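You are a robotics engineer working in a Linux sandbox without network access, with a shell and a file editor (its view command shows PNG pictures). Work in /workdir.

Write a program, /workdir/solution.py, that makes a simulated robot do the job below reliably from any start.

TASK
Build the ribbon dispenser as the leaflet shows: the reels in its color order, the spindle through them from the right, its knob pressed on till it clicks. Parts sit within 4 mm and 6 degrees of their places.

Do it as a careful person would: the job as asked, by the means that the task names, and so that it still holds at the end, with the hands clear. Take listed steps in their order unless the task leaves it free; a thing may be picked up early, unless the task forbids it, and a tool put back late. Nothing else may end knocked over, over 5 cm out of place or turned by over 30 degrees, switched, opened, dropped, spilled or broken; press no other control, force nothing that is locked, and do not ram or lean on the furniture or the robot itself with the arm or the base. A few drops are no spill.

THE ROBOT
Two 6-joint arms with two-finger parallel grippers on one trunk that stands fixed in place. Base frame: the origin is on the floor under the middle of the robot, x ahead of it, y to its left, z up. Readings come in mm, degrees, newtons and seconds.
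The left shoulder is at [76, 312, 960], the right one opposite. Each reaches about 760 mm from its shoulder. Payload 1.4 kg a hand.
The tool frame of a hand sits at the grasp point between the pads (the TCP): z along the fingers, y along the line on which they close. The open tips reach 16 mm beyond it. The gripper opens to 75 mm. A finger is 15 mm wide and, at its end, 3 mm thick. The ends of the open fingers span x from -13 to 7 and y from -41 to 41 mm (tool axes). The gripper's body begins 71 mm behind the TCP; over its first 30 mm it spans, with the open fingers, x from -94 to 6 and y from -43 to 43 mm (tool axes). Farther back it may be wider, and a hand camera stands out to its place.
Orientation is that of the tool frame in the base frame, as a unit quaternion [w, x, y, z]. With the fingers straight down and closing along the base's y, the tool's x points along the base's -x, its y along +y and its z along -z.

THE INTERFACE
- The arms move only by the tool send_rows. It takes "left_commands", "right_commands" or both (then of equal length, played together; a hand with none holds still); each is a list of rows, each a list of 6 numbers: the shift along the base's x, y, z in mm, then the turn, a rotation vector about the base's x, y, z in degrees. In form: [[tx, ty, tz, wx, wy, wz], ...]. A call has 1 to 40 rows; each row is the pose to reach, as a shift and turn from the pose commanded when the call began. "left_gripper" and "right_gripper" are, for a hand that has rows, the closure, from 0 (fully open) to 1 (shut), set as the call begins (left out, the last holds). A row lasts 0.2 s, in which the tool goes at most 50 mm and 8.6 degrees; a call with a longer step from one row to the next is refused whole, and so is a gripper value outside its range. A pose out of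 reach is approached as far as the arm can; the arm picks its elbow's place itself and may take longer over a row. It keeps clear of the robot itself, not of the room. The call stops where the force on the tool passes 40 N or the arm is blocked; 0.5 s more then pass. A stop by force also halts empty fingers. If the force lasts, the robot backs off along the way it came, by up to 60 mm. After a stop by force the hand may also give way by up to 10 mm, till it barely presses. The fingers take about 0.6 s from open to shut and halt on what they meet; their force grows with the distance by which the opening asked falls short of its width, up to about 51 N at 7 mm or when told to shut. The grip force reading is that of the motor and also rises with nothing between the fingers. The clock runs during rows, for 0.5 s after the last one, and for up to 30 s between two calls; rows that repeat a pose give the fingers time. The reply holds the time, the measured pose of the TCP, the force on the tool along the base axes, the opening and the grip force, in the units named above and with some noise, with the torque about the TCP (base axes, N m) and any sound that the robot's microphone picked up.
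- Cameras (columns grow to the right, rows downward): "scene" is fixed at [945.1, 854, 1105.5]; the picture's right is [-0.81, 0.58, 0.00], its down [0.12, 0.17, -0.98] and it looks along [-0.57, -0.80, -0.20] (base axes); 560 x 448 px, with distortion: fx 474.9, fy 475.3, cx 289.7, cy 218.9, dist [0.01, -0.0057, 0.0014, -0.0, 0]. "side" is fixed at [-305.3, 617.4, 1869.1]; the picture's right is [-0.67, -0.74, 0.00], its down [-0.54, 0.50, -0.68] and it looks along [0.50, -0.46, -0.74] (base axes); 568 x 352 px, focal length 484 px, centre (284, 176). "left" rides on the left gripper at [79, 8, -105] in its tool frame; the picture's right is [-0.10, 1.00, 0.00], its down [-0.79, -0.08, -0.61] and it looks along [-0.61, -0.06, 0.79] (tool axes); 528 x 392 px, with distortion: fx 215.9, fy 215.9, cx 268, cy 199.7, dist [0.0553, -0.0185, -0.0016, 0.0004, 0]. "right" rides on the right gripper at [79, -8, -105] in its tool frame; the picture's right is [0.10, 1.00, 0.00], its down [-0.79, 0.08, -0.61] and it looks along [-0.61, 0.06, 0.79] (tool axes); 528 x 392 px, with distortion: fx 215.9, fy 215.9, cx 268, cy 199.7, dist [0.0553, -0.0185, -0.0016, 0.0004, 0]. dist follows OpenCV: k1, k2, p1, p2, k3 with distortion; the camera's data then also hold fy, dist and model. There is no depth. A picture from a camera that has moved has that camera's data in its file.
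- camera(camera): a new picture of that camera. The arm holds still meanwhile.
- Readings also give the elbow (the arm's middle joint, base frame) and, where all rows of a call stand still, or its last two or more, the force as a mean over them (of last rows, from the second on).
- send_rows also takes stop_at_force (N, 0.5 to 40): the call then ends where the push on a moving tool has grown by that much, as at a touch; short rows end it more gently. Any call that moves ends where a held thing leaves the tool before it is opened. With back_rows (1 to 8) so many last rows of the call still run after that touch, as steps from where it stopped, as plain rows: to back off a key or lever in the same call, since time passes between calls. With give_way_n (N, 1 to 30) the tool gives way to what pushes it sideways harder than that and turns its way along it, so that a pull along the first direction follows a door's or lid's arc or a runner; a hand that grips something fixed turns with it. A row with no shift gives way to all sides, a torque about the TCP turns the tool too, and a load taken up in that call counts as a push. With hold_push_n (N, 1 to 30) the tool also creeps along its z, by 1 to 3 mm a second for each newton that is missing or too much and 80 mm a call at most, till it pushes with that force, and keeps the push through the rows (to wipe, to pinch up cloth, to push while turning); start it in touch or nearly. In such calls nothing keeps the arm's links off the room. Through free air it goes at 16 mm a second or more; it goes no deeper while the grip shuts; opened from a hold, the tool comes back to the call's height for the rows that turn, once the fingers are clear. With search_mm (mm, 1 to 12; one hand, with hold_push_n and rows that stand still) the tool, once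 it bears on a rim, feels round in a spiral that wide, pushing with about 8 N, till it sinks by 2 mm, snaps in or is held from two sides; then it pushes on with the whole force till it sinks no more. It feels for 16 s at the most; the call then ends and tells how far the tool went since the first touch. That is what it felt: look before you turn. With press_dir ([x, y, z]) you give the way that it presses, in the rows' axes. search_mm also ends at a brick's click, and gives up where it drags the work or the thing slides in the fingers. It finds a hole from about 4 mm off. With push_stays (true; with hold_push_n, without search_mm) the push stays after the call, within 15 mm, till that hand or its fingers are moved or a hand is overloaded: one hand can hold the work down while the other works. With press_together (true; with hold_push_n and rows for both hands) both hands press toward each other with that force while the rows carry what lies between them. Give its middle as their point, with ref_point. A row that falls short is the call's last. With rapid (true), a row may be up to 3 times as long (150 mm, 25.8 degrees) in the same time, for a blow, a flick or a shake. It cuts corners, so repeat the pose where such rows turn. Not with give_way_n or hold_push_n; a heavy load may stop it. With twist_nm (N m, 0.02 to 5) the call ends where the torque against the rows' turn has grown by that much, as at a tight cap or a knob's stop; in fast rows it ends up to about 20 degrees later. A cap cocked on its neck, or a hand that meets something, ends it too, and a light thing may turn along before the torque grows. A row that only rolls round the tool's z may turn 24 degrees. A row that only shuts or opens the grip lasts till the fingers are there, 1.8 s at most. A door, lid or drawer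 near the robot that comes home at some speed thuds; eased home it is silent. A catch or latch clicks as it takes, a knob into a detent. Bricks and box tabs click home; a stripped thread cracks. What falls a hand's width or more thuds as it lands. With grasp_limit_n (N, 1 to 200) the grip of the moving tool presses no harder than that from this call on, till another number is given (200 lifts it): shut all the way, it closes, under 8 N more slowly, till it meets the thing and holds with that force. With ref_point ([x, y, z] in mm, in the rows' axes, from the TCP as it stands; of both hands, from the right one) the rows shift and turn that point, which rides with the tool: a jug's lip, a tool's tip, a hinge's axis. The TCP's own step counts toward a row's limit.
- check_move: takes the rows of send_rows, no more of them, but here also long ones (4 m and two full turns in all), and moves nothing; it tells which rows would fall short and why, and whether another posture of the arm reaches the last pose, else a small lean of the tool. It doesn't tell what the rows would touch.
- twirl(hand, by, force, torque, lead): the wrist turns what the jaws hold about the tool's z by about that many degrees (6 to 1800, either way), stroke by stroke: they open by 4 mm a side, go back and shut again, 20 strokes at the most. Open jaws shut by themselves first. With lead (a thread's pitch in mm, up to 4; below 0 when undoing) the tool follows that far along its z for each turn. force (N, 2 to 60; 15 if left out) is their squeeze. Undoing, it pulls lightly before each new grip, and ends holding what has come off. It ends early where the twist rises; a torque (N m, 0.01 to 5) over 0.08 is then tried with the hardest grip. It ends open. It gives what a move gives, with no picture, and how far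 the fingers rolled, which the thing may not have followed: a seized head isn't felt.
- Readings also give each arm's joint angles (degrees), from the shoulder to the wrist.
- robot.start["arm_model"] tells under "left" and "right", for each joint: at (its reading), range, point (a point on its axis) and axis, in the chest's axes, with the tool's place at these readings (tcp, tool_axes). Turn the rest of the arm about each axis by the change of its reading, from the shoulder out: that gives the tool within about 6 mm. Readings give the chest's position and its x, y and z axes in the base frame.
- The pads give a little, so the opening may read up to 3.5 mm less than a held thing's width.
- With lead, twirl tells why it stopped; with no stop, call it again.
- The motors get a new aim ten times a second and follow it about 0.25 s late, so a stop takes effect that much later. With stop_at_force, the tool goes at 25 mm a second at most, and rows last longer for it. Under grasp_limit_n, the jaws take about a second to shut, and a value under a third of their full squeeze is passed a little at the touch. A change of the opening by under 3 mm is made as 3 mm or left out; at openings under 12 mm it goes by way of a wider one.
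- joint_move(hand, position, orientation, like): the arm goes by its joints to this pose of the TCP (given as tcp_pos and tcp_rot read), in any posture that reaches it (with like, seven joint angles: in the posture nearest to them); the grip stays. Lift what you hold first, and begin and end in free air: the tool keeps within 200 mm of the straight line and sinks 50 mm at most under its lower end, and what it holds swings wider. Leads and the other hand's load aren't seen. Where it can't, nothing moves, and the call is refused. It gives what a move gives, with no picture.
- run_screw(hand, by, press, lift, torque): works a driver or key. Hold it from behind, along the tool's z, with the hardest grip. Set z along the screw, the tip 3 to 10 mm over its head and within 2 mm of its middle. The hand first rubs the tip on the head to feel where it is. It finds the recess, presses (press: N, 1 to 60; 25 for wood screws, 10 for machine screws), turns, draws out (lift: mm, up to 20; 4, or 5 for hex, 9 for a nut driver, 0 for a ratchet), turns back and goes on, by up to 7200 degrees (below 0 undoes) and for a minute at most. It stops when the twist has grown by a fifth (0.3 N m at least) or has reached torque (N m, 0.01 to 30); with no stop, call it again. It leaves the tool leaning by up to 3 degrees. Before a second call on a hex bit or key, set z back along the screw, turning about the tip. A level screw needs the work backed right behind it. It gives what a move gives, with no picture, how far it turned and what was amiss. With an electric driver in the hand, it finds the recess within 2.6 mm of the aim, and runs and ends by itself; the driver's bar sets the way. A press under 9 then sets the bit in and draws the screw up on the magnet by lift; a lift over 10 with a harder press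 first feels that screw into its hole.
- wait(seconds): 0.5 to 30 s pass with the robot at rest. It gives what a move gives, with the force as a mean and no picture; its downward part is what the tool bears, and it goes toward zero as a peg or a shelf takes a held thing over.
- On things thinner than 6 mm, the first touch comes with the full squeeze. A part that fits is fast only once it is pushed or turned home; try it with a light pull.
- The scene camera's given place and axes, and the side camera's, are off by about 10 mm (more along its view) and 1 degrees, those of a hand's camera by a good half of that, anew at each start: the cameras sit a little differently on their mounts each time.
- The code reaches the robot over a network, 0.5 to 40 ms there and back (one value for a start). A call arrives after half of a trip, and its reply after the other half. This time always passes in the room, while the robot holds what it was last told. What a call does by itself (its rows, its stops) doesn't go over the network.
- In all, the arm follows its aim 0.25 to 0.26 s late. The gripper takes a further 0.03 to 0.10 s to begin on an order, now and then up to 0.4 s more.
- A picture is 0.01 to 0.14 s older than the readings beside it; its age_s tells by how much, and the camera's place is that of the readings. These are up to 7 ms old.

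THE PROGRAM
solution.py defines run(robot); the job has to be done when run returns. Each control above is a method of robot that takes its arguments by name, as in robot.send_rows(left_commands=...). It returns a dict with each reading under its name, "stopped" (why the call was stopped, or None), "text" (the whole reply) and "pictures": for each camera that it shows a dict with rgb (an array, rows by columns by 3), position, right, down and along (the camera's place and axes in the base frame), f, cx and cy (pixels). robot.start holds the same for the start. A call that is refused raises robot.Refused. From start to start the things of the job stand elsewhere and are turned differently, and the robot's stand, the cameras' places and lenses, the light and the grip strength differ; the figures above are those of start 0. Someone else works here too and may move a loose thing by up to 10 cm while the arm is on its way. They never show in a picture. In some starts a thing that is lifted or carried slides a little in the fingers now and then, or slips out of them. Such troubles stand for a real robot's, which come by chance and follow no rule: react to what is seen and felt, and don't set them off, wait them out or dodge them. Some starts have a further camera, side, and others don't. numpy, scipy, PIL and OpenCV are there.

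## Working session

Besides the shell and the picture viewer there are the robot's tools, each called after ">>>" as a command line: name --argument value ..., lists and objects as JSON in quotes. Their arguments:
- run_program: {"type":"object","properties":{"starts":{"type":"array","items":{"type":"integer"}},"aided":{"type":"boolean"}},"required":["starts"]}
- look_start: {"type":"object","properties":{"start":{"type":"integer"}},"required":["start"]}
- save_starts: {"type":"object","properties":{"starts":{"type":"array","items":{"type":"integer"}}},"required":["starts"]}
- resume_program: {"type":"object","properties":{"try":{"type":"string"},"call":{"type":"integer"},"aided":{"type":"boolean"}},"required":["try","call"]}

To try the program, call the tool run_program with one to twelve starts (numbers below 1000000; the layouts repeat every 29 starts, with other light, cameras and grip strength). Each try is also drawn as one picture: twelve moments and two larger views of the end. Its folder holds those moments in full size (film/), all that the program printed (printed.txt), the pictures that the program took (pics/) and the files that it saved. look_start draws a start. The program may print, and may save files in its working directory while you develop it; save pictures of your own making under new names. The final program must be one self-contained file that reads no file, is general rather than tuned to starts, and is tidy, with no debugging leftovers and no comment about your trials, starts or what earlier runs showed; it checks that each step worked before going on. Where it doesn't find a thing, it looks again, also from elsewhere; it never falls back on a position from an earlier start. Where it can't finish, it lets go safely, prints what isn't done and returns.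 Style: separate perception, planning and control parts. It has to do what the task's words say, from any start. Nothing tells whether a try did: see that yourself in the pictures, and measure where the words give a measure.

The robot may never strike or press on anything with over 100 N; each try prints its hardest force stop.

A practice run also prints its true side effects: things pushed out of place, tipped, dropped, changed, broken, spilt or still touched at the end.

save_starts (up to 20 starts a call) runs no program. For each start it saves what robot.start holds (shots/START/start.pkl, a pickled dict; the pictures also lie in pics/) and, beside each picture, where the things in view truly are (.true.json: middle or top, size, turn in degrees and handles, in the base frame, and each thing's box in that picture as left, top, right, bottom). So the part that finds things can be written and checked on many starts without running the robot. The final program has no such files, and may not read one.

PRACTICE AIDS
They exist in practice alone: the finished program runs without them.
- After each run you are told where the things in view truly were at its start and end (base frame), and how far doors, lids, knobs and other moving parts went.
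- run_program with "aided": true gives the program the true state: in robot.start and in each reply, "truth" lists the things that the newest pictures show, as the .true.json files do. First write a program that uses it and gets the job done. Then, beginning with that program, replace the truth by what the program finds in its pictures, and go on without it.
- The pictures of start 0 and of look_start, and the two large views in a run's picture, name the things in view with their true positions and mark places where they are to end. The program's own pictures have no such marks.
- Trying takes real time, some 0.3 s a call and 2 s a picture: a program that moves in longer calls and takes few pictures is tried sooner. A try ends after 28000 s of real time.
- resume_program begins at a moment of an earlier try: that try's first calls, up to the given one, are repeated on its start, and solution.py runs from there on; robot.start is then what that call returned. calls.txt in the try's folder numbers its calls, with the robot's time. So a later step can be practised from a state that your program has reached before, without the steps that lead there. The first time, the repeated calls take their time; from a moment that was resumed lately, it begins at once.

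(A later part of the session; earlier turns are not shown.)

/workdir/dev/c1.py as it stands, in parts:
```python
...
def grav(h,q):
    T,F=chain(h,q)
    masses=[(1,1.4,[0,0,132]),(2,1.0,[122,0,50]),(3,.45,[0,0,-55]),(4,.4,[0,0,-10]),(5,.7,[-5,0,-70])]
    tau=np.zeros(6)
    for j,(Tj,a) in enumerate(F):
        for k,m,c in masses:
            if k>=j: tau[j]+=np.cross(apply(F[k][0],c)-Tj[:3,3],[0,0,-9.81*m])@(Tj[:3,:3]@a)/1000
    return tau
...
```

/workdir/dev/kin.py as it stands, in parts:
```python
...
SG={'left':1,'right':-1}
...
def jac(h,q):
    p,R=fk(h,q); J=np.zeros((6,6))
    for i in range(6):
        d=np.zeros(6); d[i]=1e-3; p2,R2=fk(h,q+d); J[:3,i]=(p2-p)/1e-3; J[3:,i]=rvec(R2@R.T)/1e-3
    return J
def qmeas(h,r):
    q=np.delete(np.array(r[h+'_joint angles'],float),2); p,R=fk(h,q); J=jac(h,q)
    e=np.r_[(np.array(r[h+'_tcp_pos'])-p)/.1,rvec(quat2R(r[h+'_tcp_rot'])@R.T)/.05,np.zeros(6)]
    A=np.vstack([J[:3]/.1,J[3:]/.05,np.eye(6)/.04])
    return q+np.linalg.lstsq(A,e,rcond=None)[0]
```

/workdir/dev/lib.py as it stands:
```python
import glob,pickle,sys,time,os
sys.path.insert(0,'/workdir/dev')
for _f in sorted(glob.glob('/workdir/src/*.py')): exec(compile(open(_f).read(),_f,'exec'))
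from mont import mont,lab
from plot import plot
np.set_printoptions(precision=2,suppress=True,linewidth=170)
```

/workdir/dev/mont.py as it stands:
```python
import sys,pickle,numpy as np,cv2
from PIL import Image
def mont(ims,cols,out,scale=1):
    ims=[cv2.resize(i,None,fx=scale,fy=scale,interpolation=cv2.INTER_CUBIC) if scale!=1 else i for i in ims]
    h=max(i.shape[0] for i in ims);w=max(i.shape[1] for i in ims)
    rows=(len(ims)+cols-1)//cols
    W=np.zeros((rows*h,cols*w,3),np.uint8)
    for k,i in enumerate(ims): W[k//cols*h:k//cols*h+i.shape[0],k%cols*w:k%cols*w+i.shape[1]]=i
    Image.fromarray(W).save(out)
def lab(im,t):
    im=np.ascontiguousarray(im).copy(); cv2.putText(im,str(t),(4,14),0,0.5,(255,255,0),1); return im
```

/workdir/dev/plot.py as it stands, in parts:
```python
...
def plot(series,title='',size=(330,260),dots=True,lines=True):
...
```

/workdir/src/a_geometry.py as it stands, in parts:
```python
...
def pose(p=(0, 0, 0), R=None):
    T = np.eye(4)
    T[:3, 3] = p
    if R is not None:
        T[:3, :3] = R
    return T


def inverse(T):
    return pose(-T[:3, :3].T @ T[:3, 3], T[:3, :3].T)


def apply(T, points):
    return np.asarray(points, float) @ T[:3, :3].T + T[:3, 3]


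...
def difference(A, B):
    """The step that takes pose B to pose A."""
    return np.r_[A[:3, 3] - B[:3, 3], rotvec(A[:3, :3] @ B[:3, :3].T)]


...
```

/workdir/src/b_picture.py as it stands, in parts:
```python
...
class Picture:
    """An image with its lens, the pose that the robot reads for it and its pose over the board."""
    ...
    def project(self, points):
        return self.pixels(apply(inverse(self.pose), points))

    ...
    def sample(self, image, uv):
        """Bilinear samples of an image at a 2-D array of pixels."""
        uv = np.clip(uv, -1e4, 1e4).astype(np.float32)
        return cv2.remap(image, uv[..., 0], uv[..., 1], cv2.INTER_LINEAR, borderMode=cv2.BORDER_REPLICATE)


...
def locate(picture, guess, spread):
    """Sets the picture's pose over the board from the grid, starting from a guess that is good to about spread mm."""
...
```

View /workdir/view/a.png

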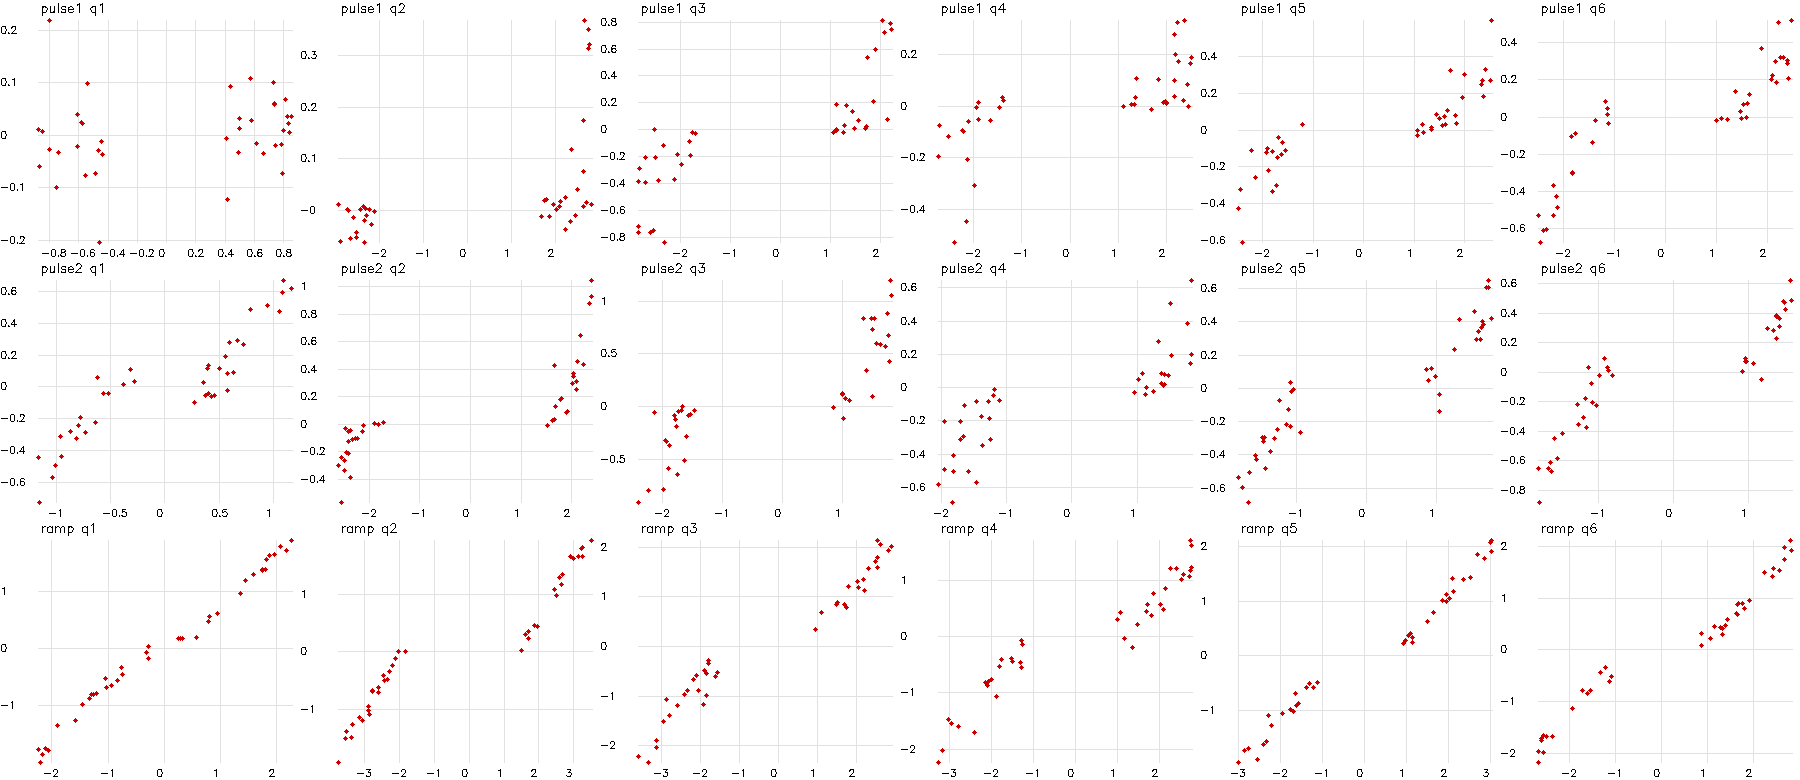

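View /workdir/view/b.png

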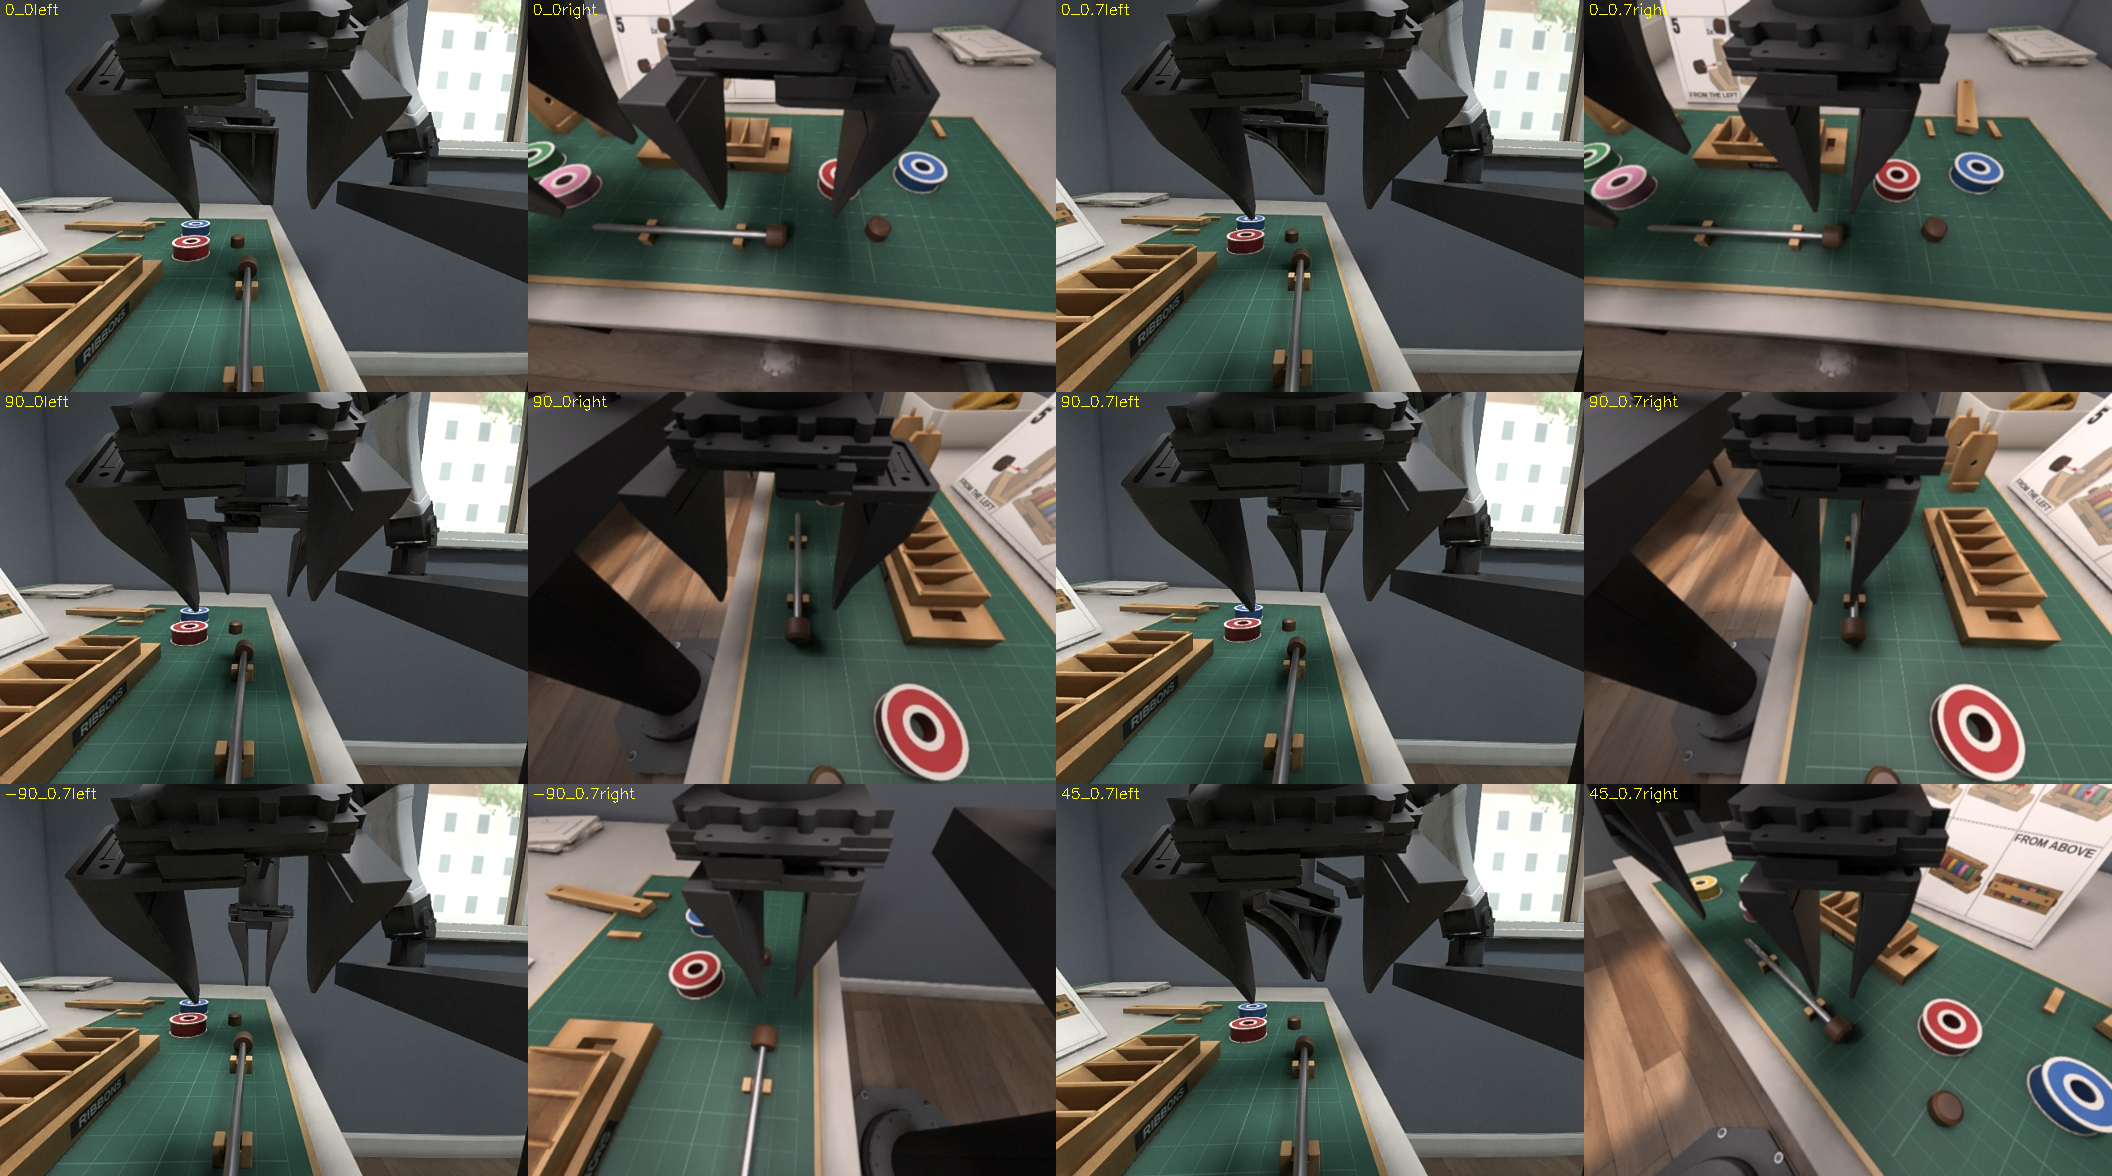

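```bash
cd /workdir; cat > dev/f3.py <<'E'
from lib import *
import kin
log,pics=pickle.load(open('runs/008_start2/log.pkl','rb'))
ims=[]
for i,box in((0,(170,290,90,220)),(4,(170,330,90,220)),(8,(200,320,90,220)),(10,(170,300,90,220)),(3,(200,330,90,220)),(5,(170,340,90,220))):
    im=pics[i][3]['rgb'][::-1,::-1][box[2]:box[3],box[0]:box[1]]
    ims.append((255*(im/255.)**.55).astype(np.uint8))
mont(ims,3,'view/a.png',4)
for s in range(29):
    st=pickle.load(open(f'shots/{s}/start.pkl','rb'))
    if s==0: print(st.keys())
    print(s,st['chest position'],end=' ')
b,l,p=pickle.load(open('runs/005_start2/log.pkl','rb')); print(type(l[0]),[type(x) for x in l[0]])
E
python dev/f3.py
```

```text
dict_keys(['stopped', 'text', 't', 'left_tcp_pos', 'left_tcp_rot', 'left_contact_force', 'left_torque', 'left_opening', 'left_finger_force', 'left_joint angles', 'left_elbow', 'right_tcp_pos', 'right_tcp_rot', 'right_contact_force', 'right_torque', 'right_opening', 'right_finger_force', 'right_joint angles', 'right_elbow', 'chest position', 'chest axes', 'pictures', 'arm_model'])
0 [0.0, 0.0, 959.9] 1 [0.1, 0.1, 960.0] 2 [-0.0, 0.0, 960.0] 3 [-0.1, 0.1, 959.9] 4 [0.0, 0.0, 959.9] 5 [0.0, 0.1, 960.2] 6 [0.1, -0.0, 959.9] 7 [0.1, 0.0, 960.0] 8 [0.0, 0.0, 959.9] 9 [0.1, -0.0, 960.0] 10 [-0.1, 0.1, 960.0] 11 [0.1, 0.0, 959.9] 12 [0.1, 0.0, 960.0] 13 [-0.1, -0.0, 960.0] 14 [0.0, -0.1, 960.1] 15 [-0.1, 0.0, 960.2] 16 [0.0, -0.1, 960.1] 17 [-0.0, 0.1, 960.0] 18 [-0.3, 0.1, 960.0] 19 [-0.1, 0.0, 960.0] 20 [-0.1, 0.0, 960.1] 21 [-0.0, 0.0, 960.0] 22 [-0.0, -0.0, 960.1] 23 [-0.1, 0.2, 959.9] 24 [0.1, -0.1, 959.9] 25 [-0.1, 0.1, 960.0] 26 [0.2, 0.1, 960.0] 27 [-0.1, -0.0, 959.8] 28 [0.1, -0.1, 959.9] <class 'tuple'> [<class 'str'>, <class 'str'>, <class 'numpy.ndarray'>, <class 'dict'>]
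```

View /workdir/view/a.png

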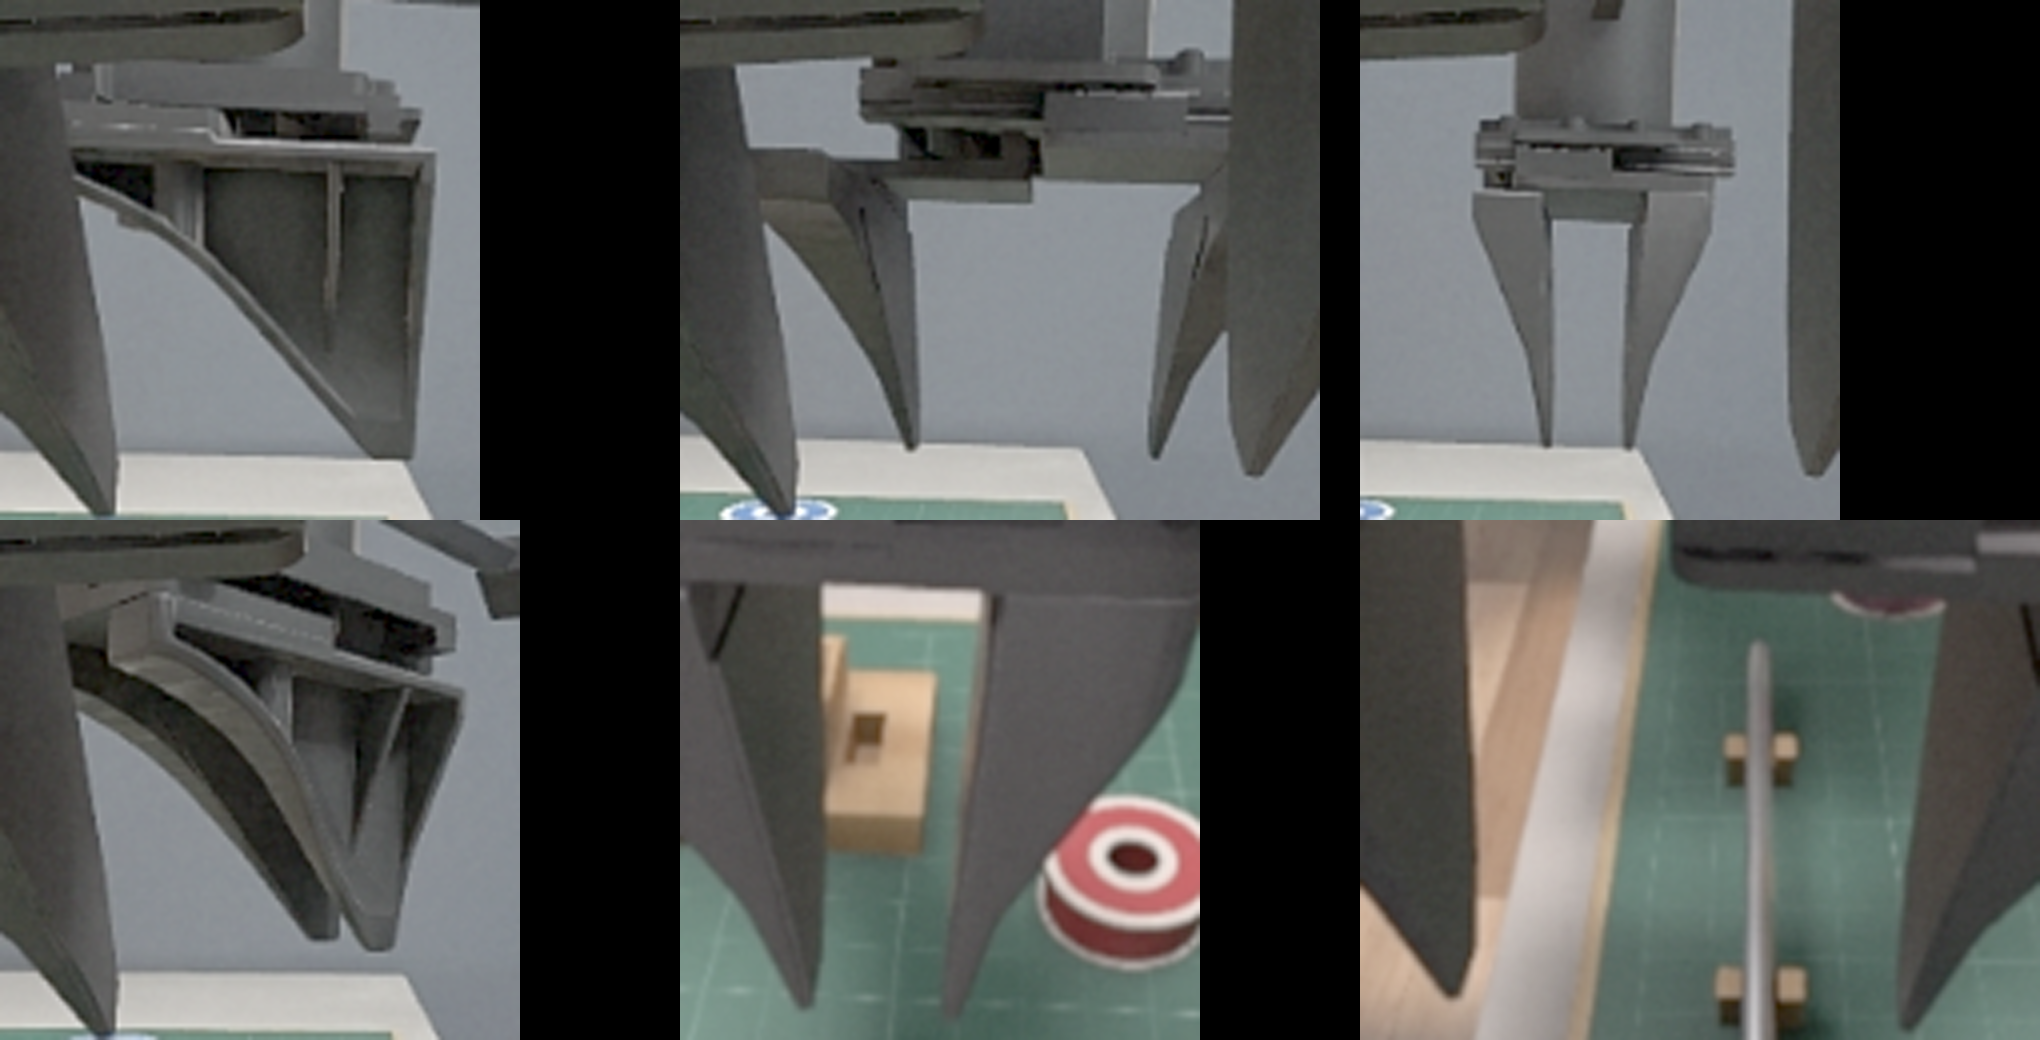

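```bash
cd /workdir; cat > dev/f4.py <<'E'
from c1 import *
ims=[]
for run in('005_start2','005_start7'):
  b,L,p=pickle.load(open(f'runs/{run}/log.pkl','rb'))
  for h in('left',):
    X=[];Y=[];G=[]
    for tag,hh,qc,r in L:
        if hh!=h: continue
        q=kin.qmeas(h,r); J=kin.jac(h,q); F=np.array(r[h+'_contact_force']); M=np.array(r[h+'_torque'])
        tau=(J[:3].T@F/1000*57.3+J[3:].T@M)
        X.append(qc-q);Y.append(tau);G.append(grav(h,q))
    X=np.array(X);Y=np.array(Y);G=np.array(G)
    for j in range(6):
        A=np.c_[X[:,j],np.ones(len(X))]; c=np.linalg.lstsq(A,Y[:,j],rcond=None)[0]
        print(run,h,j,c,(Y[:,j]-A@c).std())
        ims.append(plot([(X[:,j],Y[:,j])],f'q{j+1}',lines=False,size=(300,260)))
print(L[5][3]['text'])
mont(ims,6,'view/a.png')
E
python dev/f4.py
```

```text
005_start2 left 0 [-0.74  0.06] 0.371690458961491
005_start2 left 1 [0.32 0.22] 0.5543563626391389
005_start2 left 2 [-1.85 -0.2 ] 0.9104485968768762
005_start2 left 3 [0.87 0.31] 1.1770871724134004
005_start2 left 4 [ 0.08 -0.01] 0.13341986365998032
005_start2 left 5 [-0.13 -0.  ] 0.12532482055087035
005_start7 left 0 [-0.75 -0.04] 0.5203953718482721
005_start7 left 1 [0.42 0.39] 0.5117264203207258
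005_start7 left 2 [-1.88 -0.07] 0.765468615023171
005_start7 left 3 [0.85 0.41] 1.2374603301111913
005_start7 left 4 [ 0.04 -0.  ] 0.1941828030698538
005_start7 left 5 [-0.16 -0.01] 0.118832123566286
t: 8.4
left_tcp_pos: [399.4, 146.9, 906.8]
left_tcp_rot: [0.174, 0.091, 0.98, -0.019]
left_contact_force: [-1.5, 1.1, 1.4]
left_torque: [-0.02, 0.06, -0.11]
left_opening: 74.9
left_finger_force: 0.0
left_joint angles: [24.7, 15.1, 0.0, 104.1, 41.3, 94.5, 13.4]
left_elbow: [140.8, 262.9, 1214.8]
right_tcp_pos: [296.9, -422.6, 979.3]
right_tcp_rot: [0.074, -0.003, 0.997, -0.001]
right_contact_force: [3.9, -2.8, 2.1]
right_torque: [0.01, 0.11, 0.08]
right_opening: 74.9
right_finger_force: 0.0
right_joint angles: [-25.5, 0.2, 0.0, 103.7, 68.4, 86.3, -25.7]
right_elbow: [78.9, -309.1, 1223.9]
left joints allow a turn about the tool's z of: [140.0, -100.0]
chest position: [0.1, 0.0, 960.0]
chest axes: [[1.0, 0.0, 0.0], [0.0, 1.0, 0.0], [0.0, 0.0, 1.0]]
```

View /workdir/view/a.png

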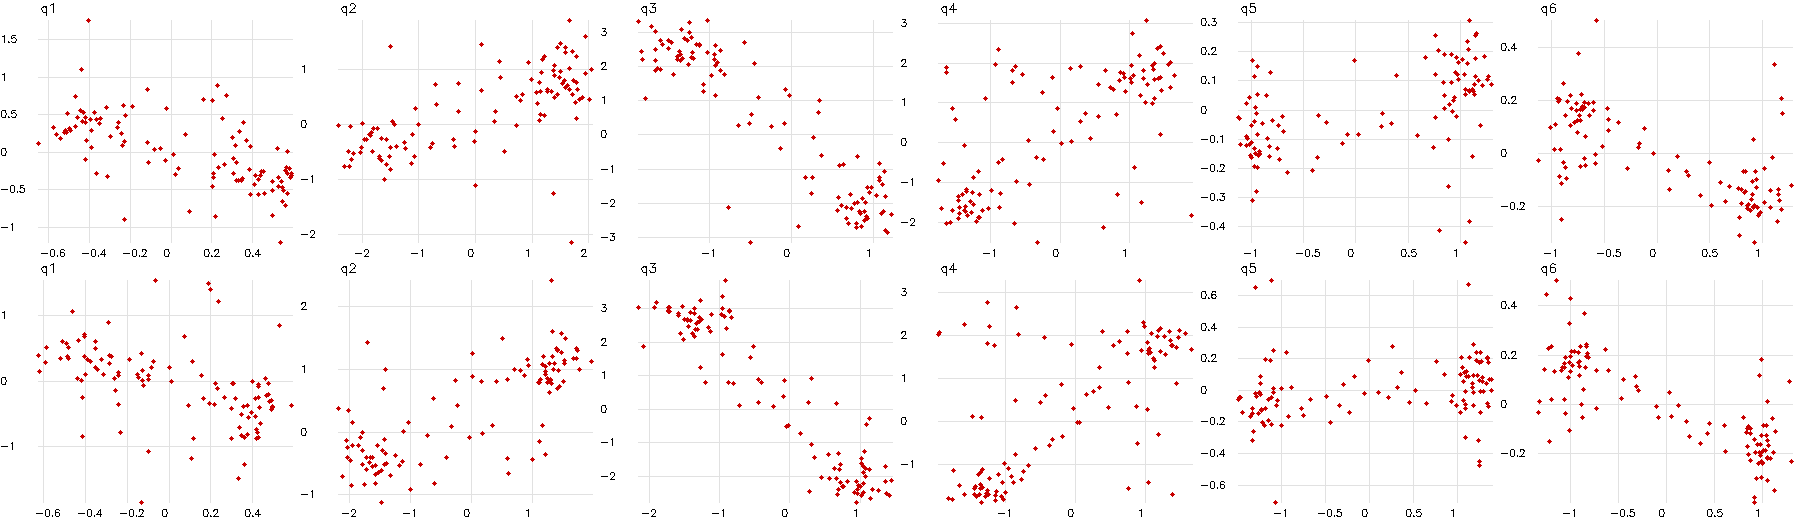

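```bash
cd /workdir; cat > dev/f5.py <<'E'
from c1 import *
for run in('005_start2','005_start7'):
  b,L,p=pickle.load(open(f'runs/{run}/log.pkl','rb'))
  for h in('left','right'):
    D=[]
    for tag,hh,qc,r in L:
        if hh!=h: continue
        q=kin.qmeas(h,r); J=kin.jac(h,q); J[:3]*=57.3/1000
        D.append((qc-q,J,np.array(r[h+'_contact_force']),np.array(r[h+'_torque'])))
    def fit(name,fn,which):
        A=[];Y=[]
        for e,J,F,M in D:
            P=fn(J); A.append(np.c_[P*e,P]); Y.append(F if which=='F' else M)
        A=np.vstack(A);Y=np.concatenate(Y); c=np.linalg.lstsq(A,Y,rcond=None)[0]
        print(run,h,name,which,c,'res %.3f of %.2f'%((Y-A@c).std(),Y.std()))
    fit('lin',lambda J:np.linalg.pinv(J[:3].T),'F')
    fit('full',lambda J:np.linalg.inv(J.T)[:3],'F')
    fit('full',lambda J:np.linalg.inv(J.T)[3:],'M')
    fit('ang',lambda J:np.linalg.pinv(J[3:].T),'M')
E
python dev/f5.py
```

```text
005_start2 left lin F [-0.59 -0.34 -2.98 -0.15  0.65  0.3   1.04  0.56 -0.96  0.71  2.54  0.48] res 1.883 of 4.13
005_start2 left full F [-0.47 -0.75 -0.4  -0.08 -0.11 -0.09  0.66  0.2   0.09  0.14 -0.32 -0.57] res 1.198 of 4.13
005_start2 left full M [ 0.08 -0.02  0.02 -0.04 -0.06 -0.07  0.02 -0.02 -0.08 -0.06 -0.01  0.01] res 0.031 of 0.08
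005_start2 left ang M [ 8.10e-02 -5.09e-02 -8.75e-02 -2.38e-01 -8.90e-02 -1.23e-01 -1.08e-02  7.87e+08 -2.60e+08 -5.26e+08  2.37e-03 -2.32e-03] res 0.029 of 0.08
005_start2 right lin F [-1.02 -0.15 -2.86 -0.17 -0.13 -1.84 -0.46  0.82 -1.25  1.37 -0.51  2.6 ] res 1.530 of 4.15
005_start2 right full F [-0.57 -0.61 -0.46 -0.05 -0.09 -0.13 -0.36 -0.04 -0.11 -0.06  0.2   0.33] res 1.226 of 4.15
005_start2 right full M [ 0.16 -0.01  0.01 -0.04 -0.08 -0.06 -0.02 -0.01 -0.02 -0.02  0.01 -0.01] res 0.035 of 0.08
005_start2 right ang M [ 9.84e-02 -2.06e-02 -3.48e-02 -2.22e-01 -9.13e-02 -1.15e-01 -1.57e-02 -4.61e+08  6.62e+07  3.95e+08 -6.69e-03 -2.28e-02] res 0.030 of 0.08
005_start7 left lin F [-0.56 -0.28 -3.   -0.28  0.25 -1.42  0.07  0.86 -1.21  1.24  0.29  0.47] res 1.654 of 4.24
005_start7 left full F [-0.43 -0.76 -0.43 -0.12 -0.17 -0.09  0.02  0.16  0.18  0.13 -0.09  0.02] res 1.025 of 4.24
005_start7 left full M [ 0.19  0.   -0.   -0.04 -0.07 -0.07  0.02 -0.    0.02  0.02 -0.01  0.  ] res 0.034 of 0.08
005_start7 left ang M [ 8.81e-02  9.83e-04  6.43e-03 -2.28e-01 -8.74e-02 -1.19e-01 -3.68e-03 -2.88e+08  2.34e+08  5.34e+07  1.33e-03 -3.28e-03] res 0.029 of 0.08
005_start7 right lin F [-0.96 -0.28 -3.2  -0.36 -0.03 -1.19  0.3   0.63 -1.28  0.81  0.93  1.73] res 1.501 of 4.15
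005_start7 right full F [-0.64 -0.64 -0.5  -0.04 -0.11 -0.05 -1.32  0.08 -0.05 -0.01  0.38  1.31] res 1.104 of 4.15
005_start7 right full M [ 0.08 -0.    0.   -0.04 -0.05 -0.07  0.08  0.    0.02  0.02 -0.03  0.01] res 0.030 of 0.07
005_start7 right ang M [ 7.52e-02 -7.74e-03 -3.17e-02 -2.40e-01 -9.33e-02 -1.22e-01 -1.53e-03 -3.63e+09  2.77e+09  8.63e+08  4.59e-03  4.98e-03] res 0.028 of 0.07
```

```bash
cd /workdir; cat > dev/f5.py <<'E'
from c1 import *
for run in('005_start2','005_start7'):
  b,L,p=pickle.load(open(f'runs/{run}/log.pkl','rb'))
  for h in('left','right'):
    D=[]
    for tag,hh,qc,r in L:
        if hh!=h: continue
        q=kin.qmeas(h,r); J=kin.jac(h,q); J[:3]*=57.3/1000
        D.append((qc-q,J,np.array(r[h+'_contact_force']),np.array(r[h+'_torque'])))
    def res(p):
        out=[]
        for e,J,F,M in D:
            w=np.linalg.solve(J@J.T+np.diag(np.exp([p[0]]*3+[p[1]]*3)),J@(-p[2:8]*e+p[8:14]))
            out.append(np.r_[(w[:3]-F),(w[3:]-M)*10])
        return np.ravel(out)
    f=least_squares(res,np.r_[-5,-2,1.4,1.4,1.4,.17,.17,.17,np.zeros(6)],loss='soft_l1',f_scale=.4)
    print(np.exp(f.x[:2]/2),f.x[2:],f.fun.reshape(-1,6).std(0))
E
python dev/f5.py
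```

```text
[0.18 2.89] [ 1.27  0.59  4.    0.14  0.57  1.    0.1   0.19 -0.55  0.11  0.03  0.06] [2.71 1.51 0.89 0.35 0.63 0.38]
[0.18 3.05] [ 1.47  0.52  3.82  0.19  0.76  1.16 -0.01  0.2  -0.51  0.17  0.01 -0.06] [2.05 1.4  0.78 0.39 0.5  0.41]
[0.18 3.03] [ 1.37  0.55  3.92  0.27  0.61  1.04 -0.03  0.25 -0.52  0.22 -0.   -0.02] [2.22 1.59 0.82 0.41 0.57 0.41]
[0.17 3.58] [ 1.49  0.56  4.04  0.44  0.8   1.29  0.09  0.32 -0.99  0.16 -0.02  0.02] [1.97 1.42 0.76 0.3  0.55 0.33]
```

```bash
cd /workdir; cat > dev/h1.py <<'E'
from lib import *
import kin
from c1 import chain
def mount(h):
    s=kin.SG[h]; u,_,v=np.linalg.svd(np.array([[-0.0977*s,0.9952,0],[-0.7868,-0.0772*s,-0.6124],[-0.6095,-0.0598*s,0.7905]]).T)
    return pose([79.4,7.6*s,-105],u@v)
log,pics=pickle.load(open('runs/008_start2/log.pkl','rb'))
B=pose([515,10,749]); P=[]
for name,h,q,d in pics:
    p=Picture(d); ok=locate(p,inverse(B)@p.read_pose,25); P.append(p)
    print(name,h,ok,p.grid_fit[:2],difference(p.pose,inverse(B)@p.read_pose))
ims=[]
for i,plane in((0,'y'),(4,'x'),(6,'x'),(8,'x')):
    L,R=P[i],P[i+1]; T=R.pose@inverse(mount('right'))
    a,z=np.meshgrid(np.arange(-120,120,.33),np.arange(-200,40,.33))
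    eye=apply(inverse(T),L.pose[:3,3]); print(eye)
    pts=np.stack([a,0*a+np.sign(eye[1])*37.5,z],-1) if plane=='y' else np.stack([0*a+(6 if eye[0]>0 else -20),a,z],-1)
    im=L.sample(L.rgb,L.project(apply(T,pts))); im=(255*(im/255.)**.55).astype(np.uint8)
    for k in range(-120,120,20): cv2.line(im,(int((k+120)/.33),0),(int((k+120)/.33),800),(255,0,0) if k==0 else (255,255,0),1); cv2.putText(im,str(k),(int((k+120)/.33)+2,720),0,.4,(255,0,0))
    for k in range(-200,40,20): cv2.line(im,(0,int((k+200)/.33)),(800,int((k+200)/.33)),(255,0,0) if k==0 else (255,255,0),1); cv2.putText(im,str(k),(2,int((k+200)/.33)-2),0,.4,(255,0,0))
    ims.append(im)
mont(ims,2,'view/a.png')
E
python dev/h1.py
```

```text
0_0 left True (1491, 0.8938848920863309) [ 1.71 -1.43 -6.69  3.68  5.72  0.41]
0_0 right True (4451, 0.9124641246412464) [-11.93  -1.78   2.48   0.62  -2.17  -2.36]
0_0.7 left True (1620, 0.9152542372881356) [  1.63 -21.62  -6.95   3.6    5.63   0.43]
0_0.7 right True (4404, 0.922303664921466) [-12.11  -1.7    2.62   0.63  -2.21  -2.32]
90_0 left True (1635, 0.8978583196046128) [  1.66 -21.75  -6.48   3.69   5.68   0.45]
90_0 right True (3264, 0.8824006488240065) [-3.34 -6.78  4.42  1.14 -1.29 -2.75]
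90_0.7 left True (1683, 0.8871903004744334) [  1.86 -21.87  -6.46   3.62   5.76   0.41]
90_0.7 right True (3545, 0.920301142263759) [-3.33 -6.73  4.49  1.13 -1.3  -2.74]
-90_0.7 left True (1717, 0.8900984966303784) [  1.52 -21.51  -7.09   3.61   5.65   0.43]
-90_0.7 right True (3326, 0.9132344865458539) [-8.74  7.17  6.53 -0.35 -1.85 -2.26]
45_0.7 left True (1527, 0.8924605493863238) [ 2.09 58.41 -7.17  3.67  5.74  0.44]
45_0.7 right True (4259, 0.9451841988459831) [-8.25 -6.01  2.68  1.2  -1.97 -2.79]
[-17.66 257.8  -13.9 ]
[-241.12   14.62  -22.4 ]
[-241.94   17.31  -19.05]
[227.29   8.14 -23.89]
```

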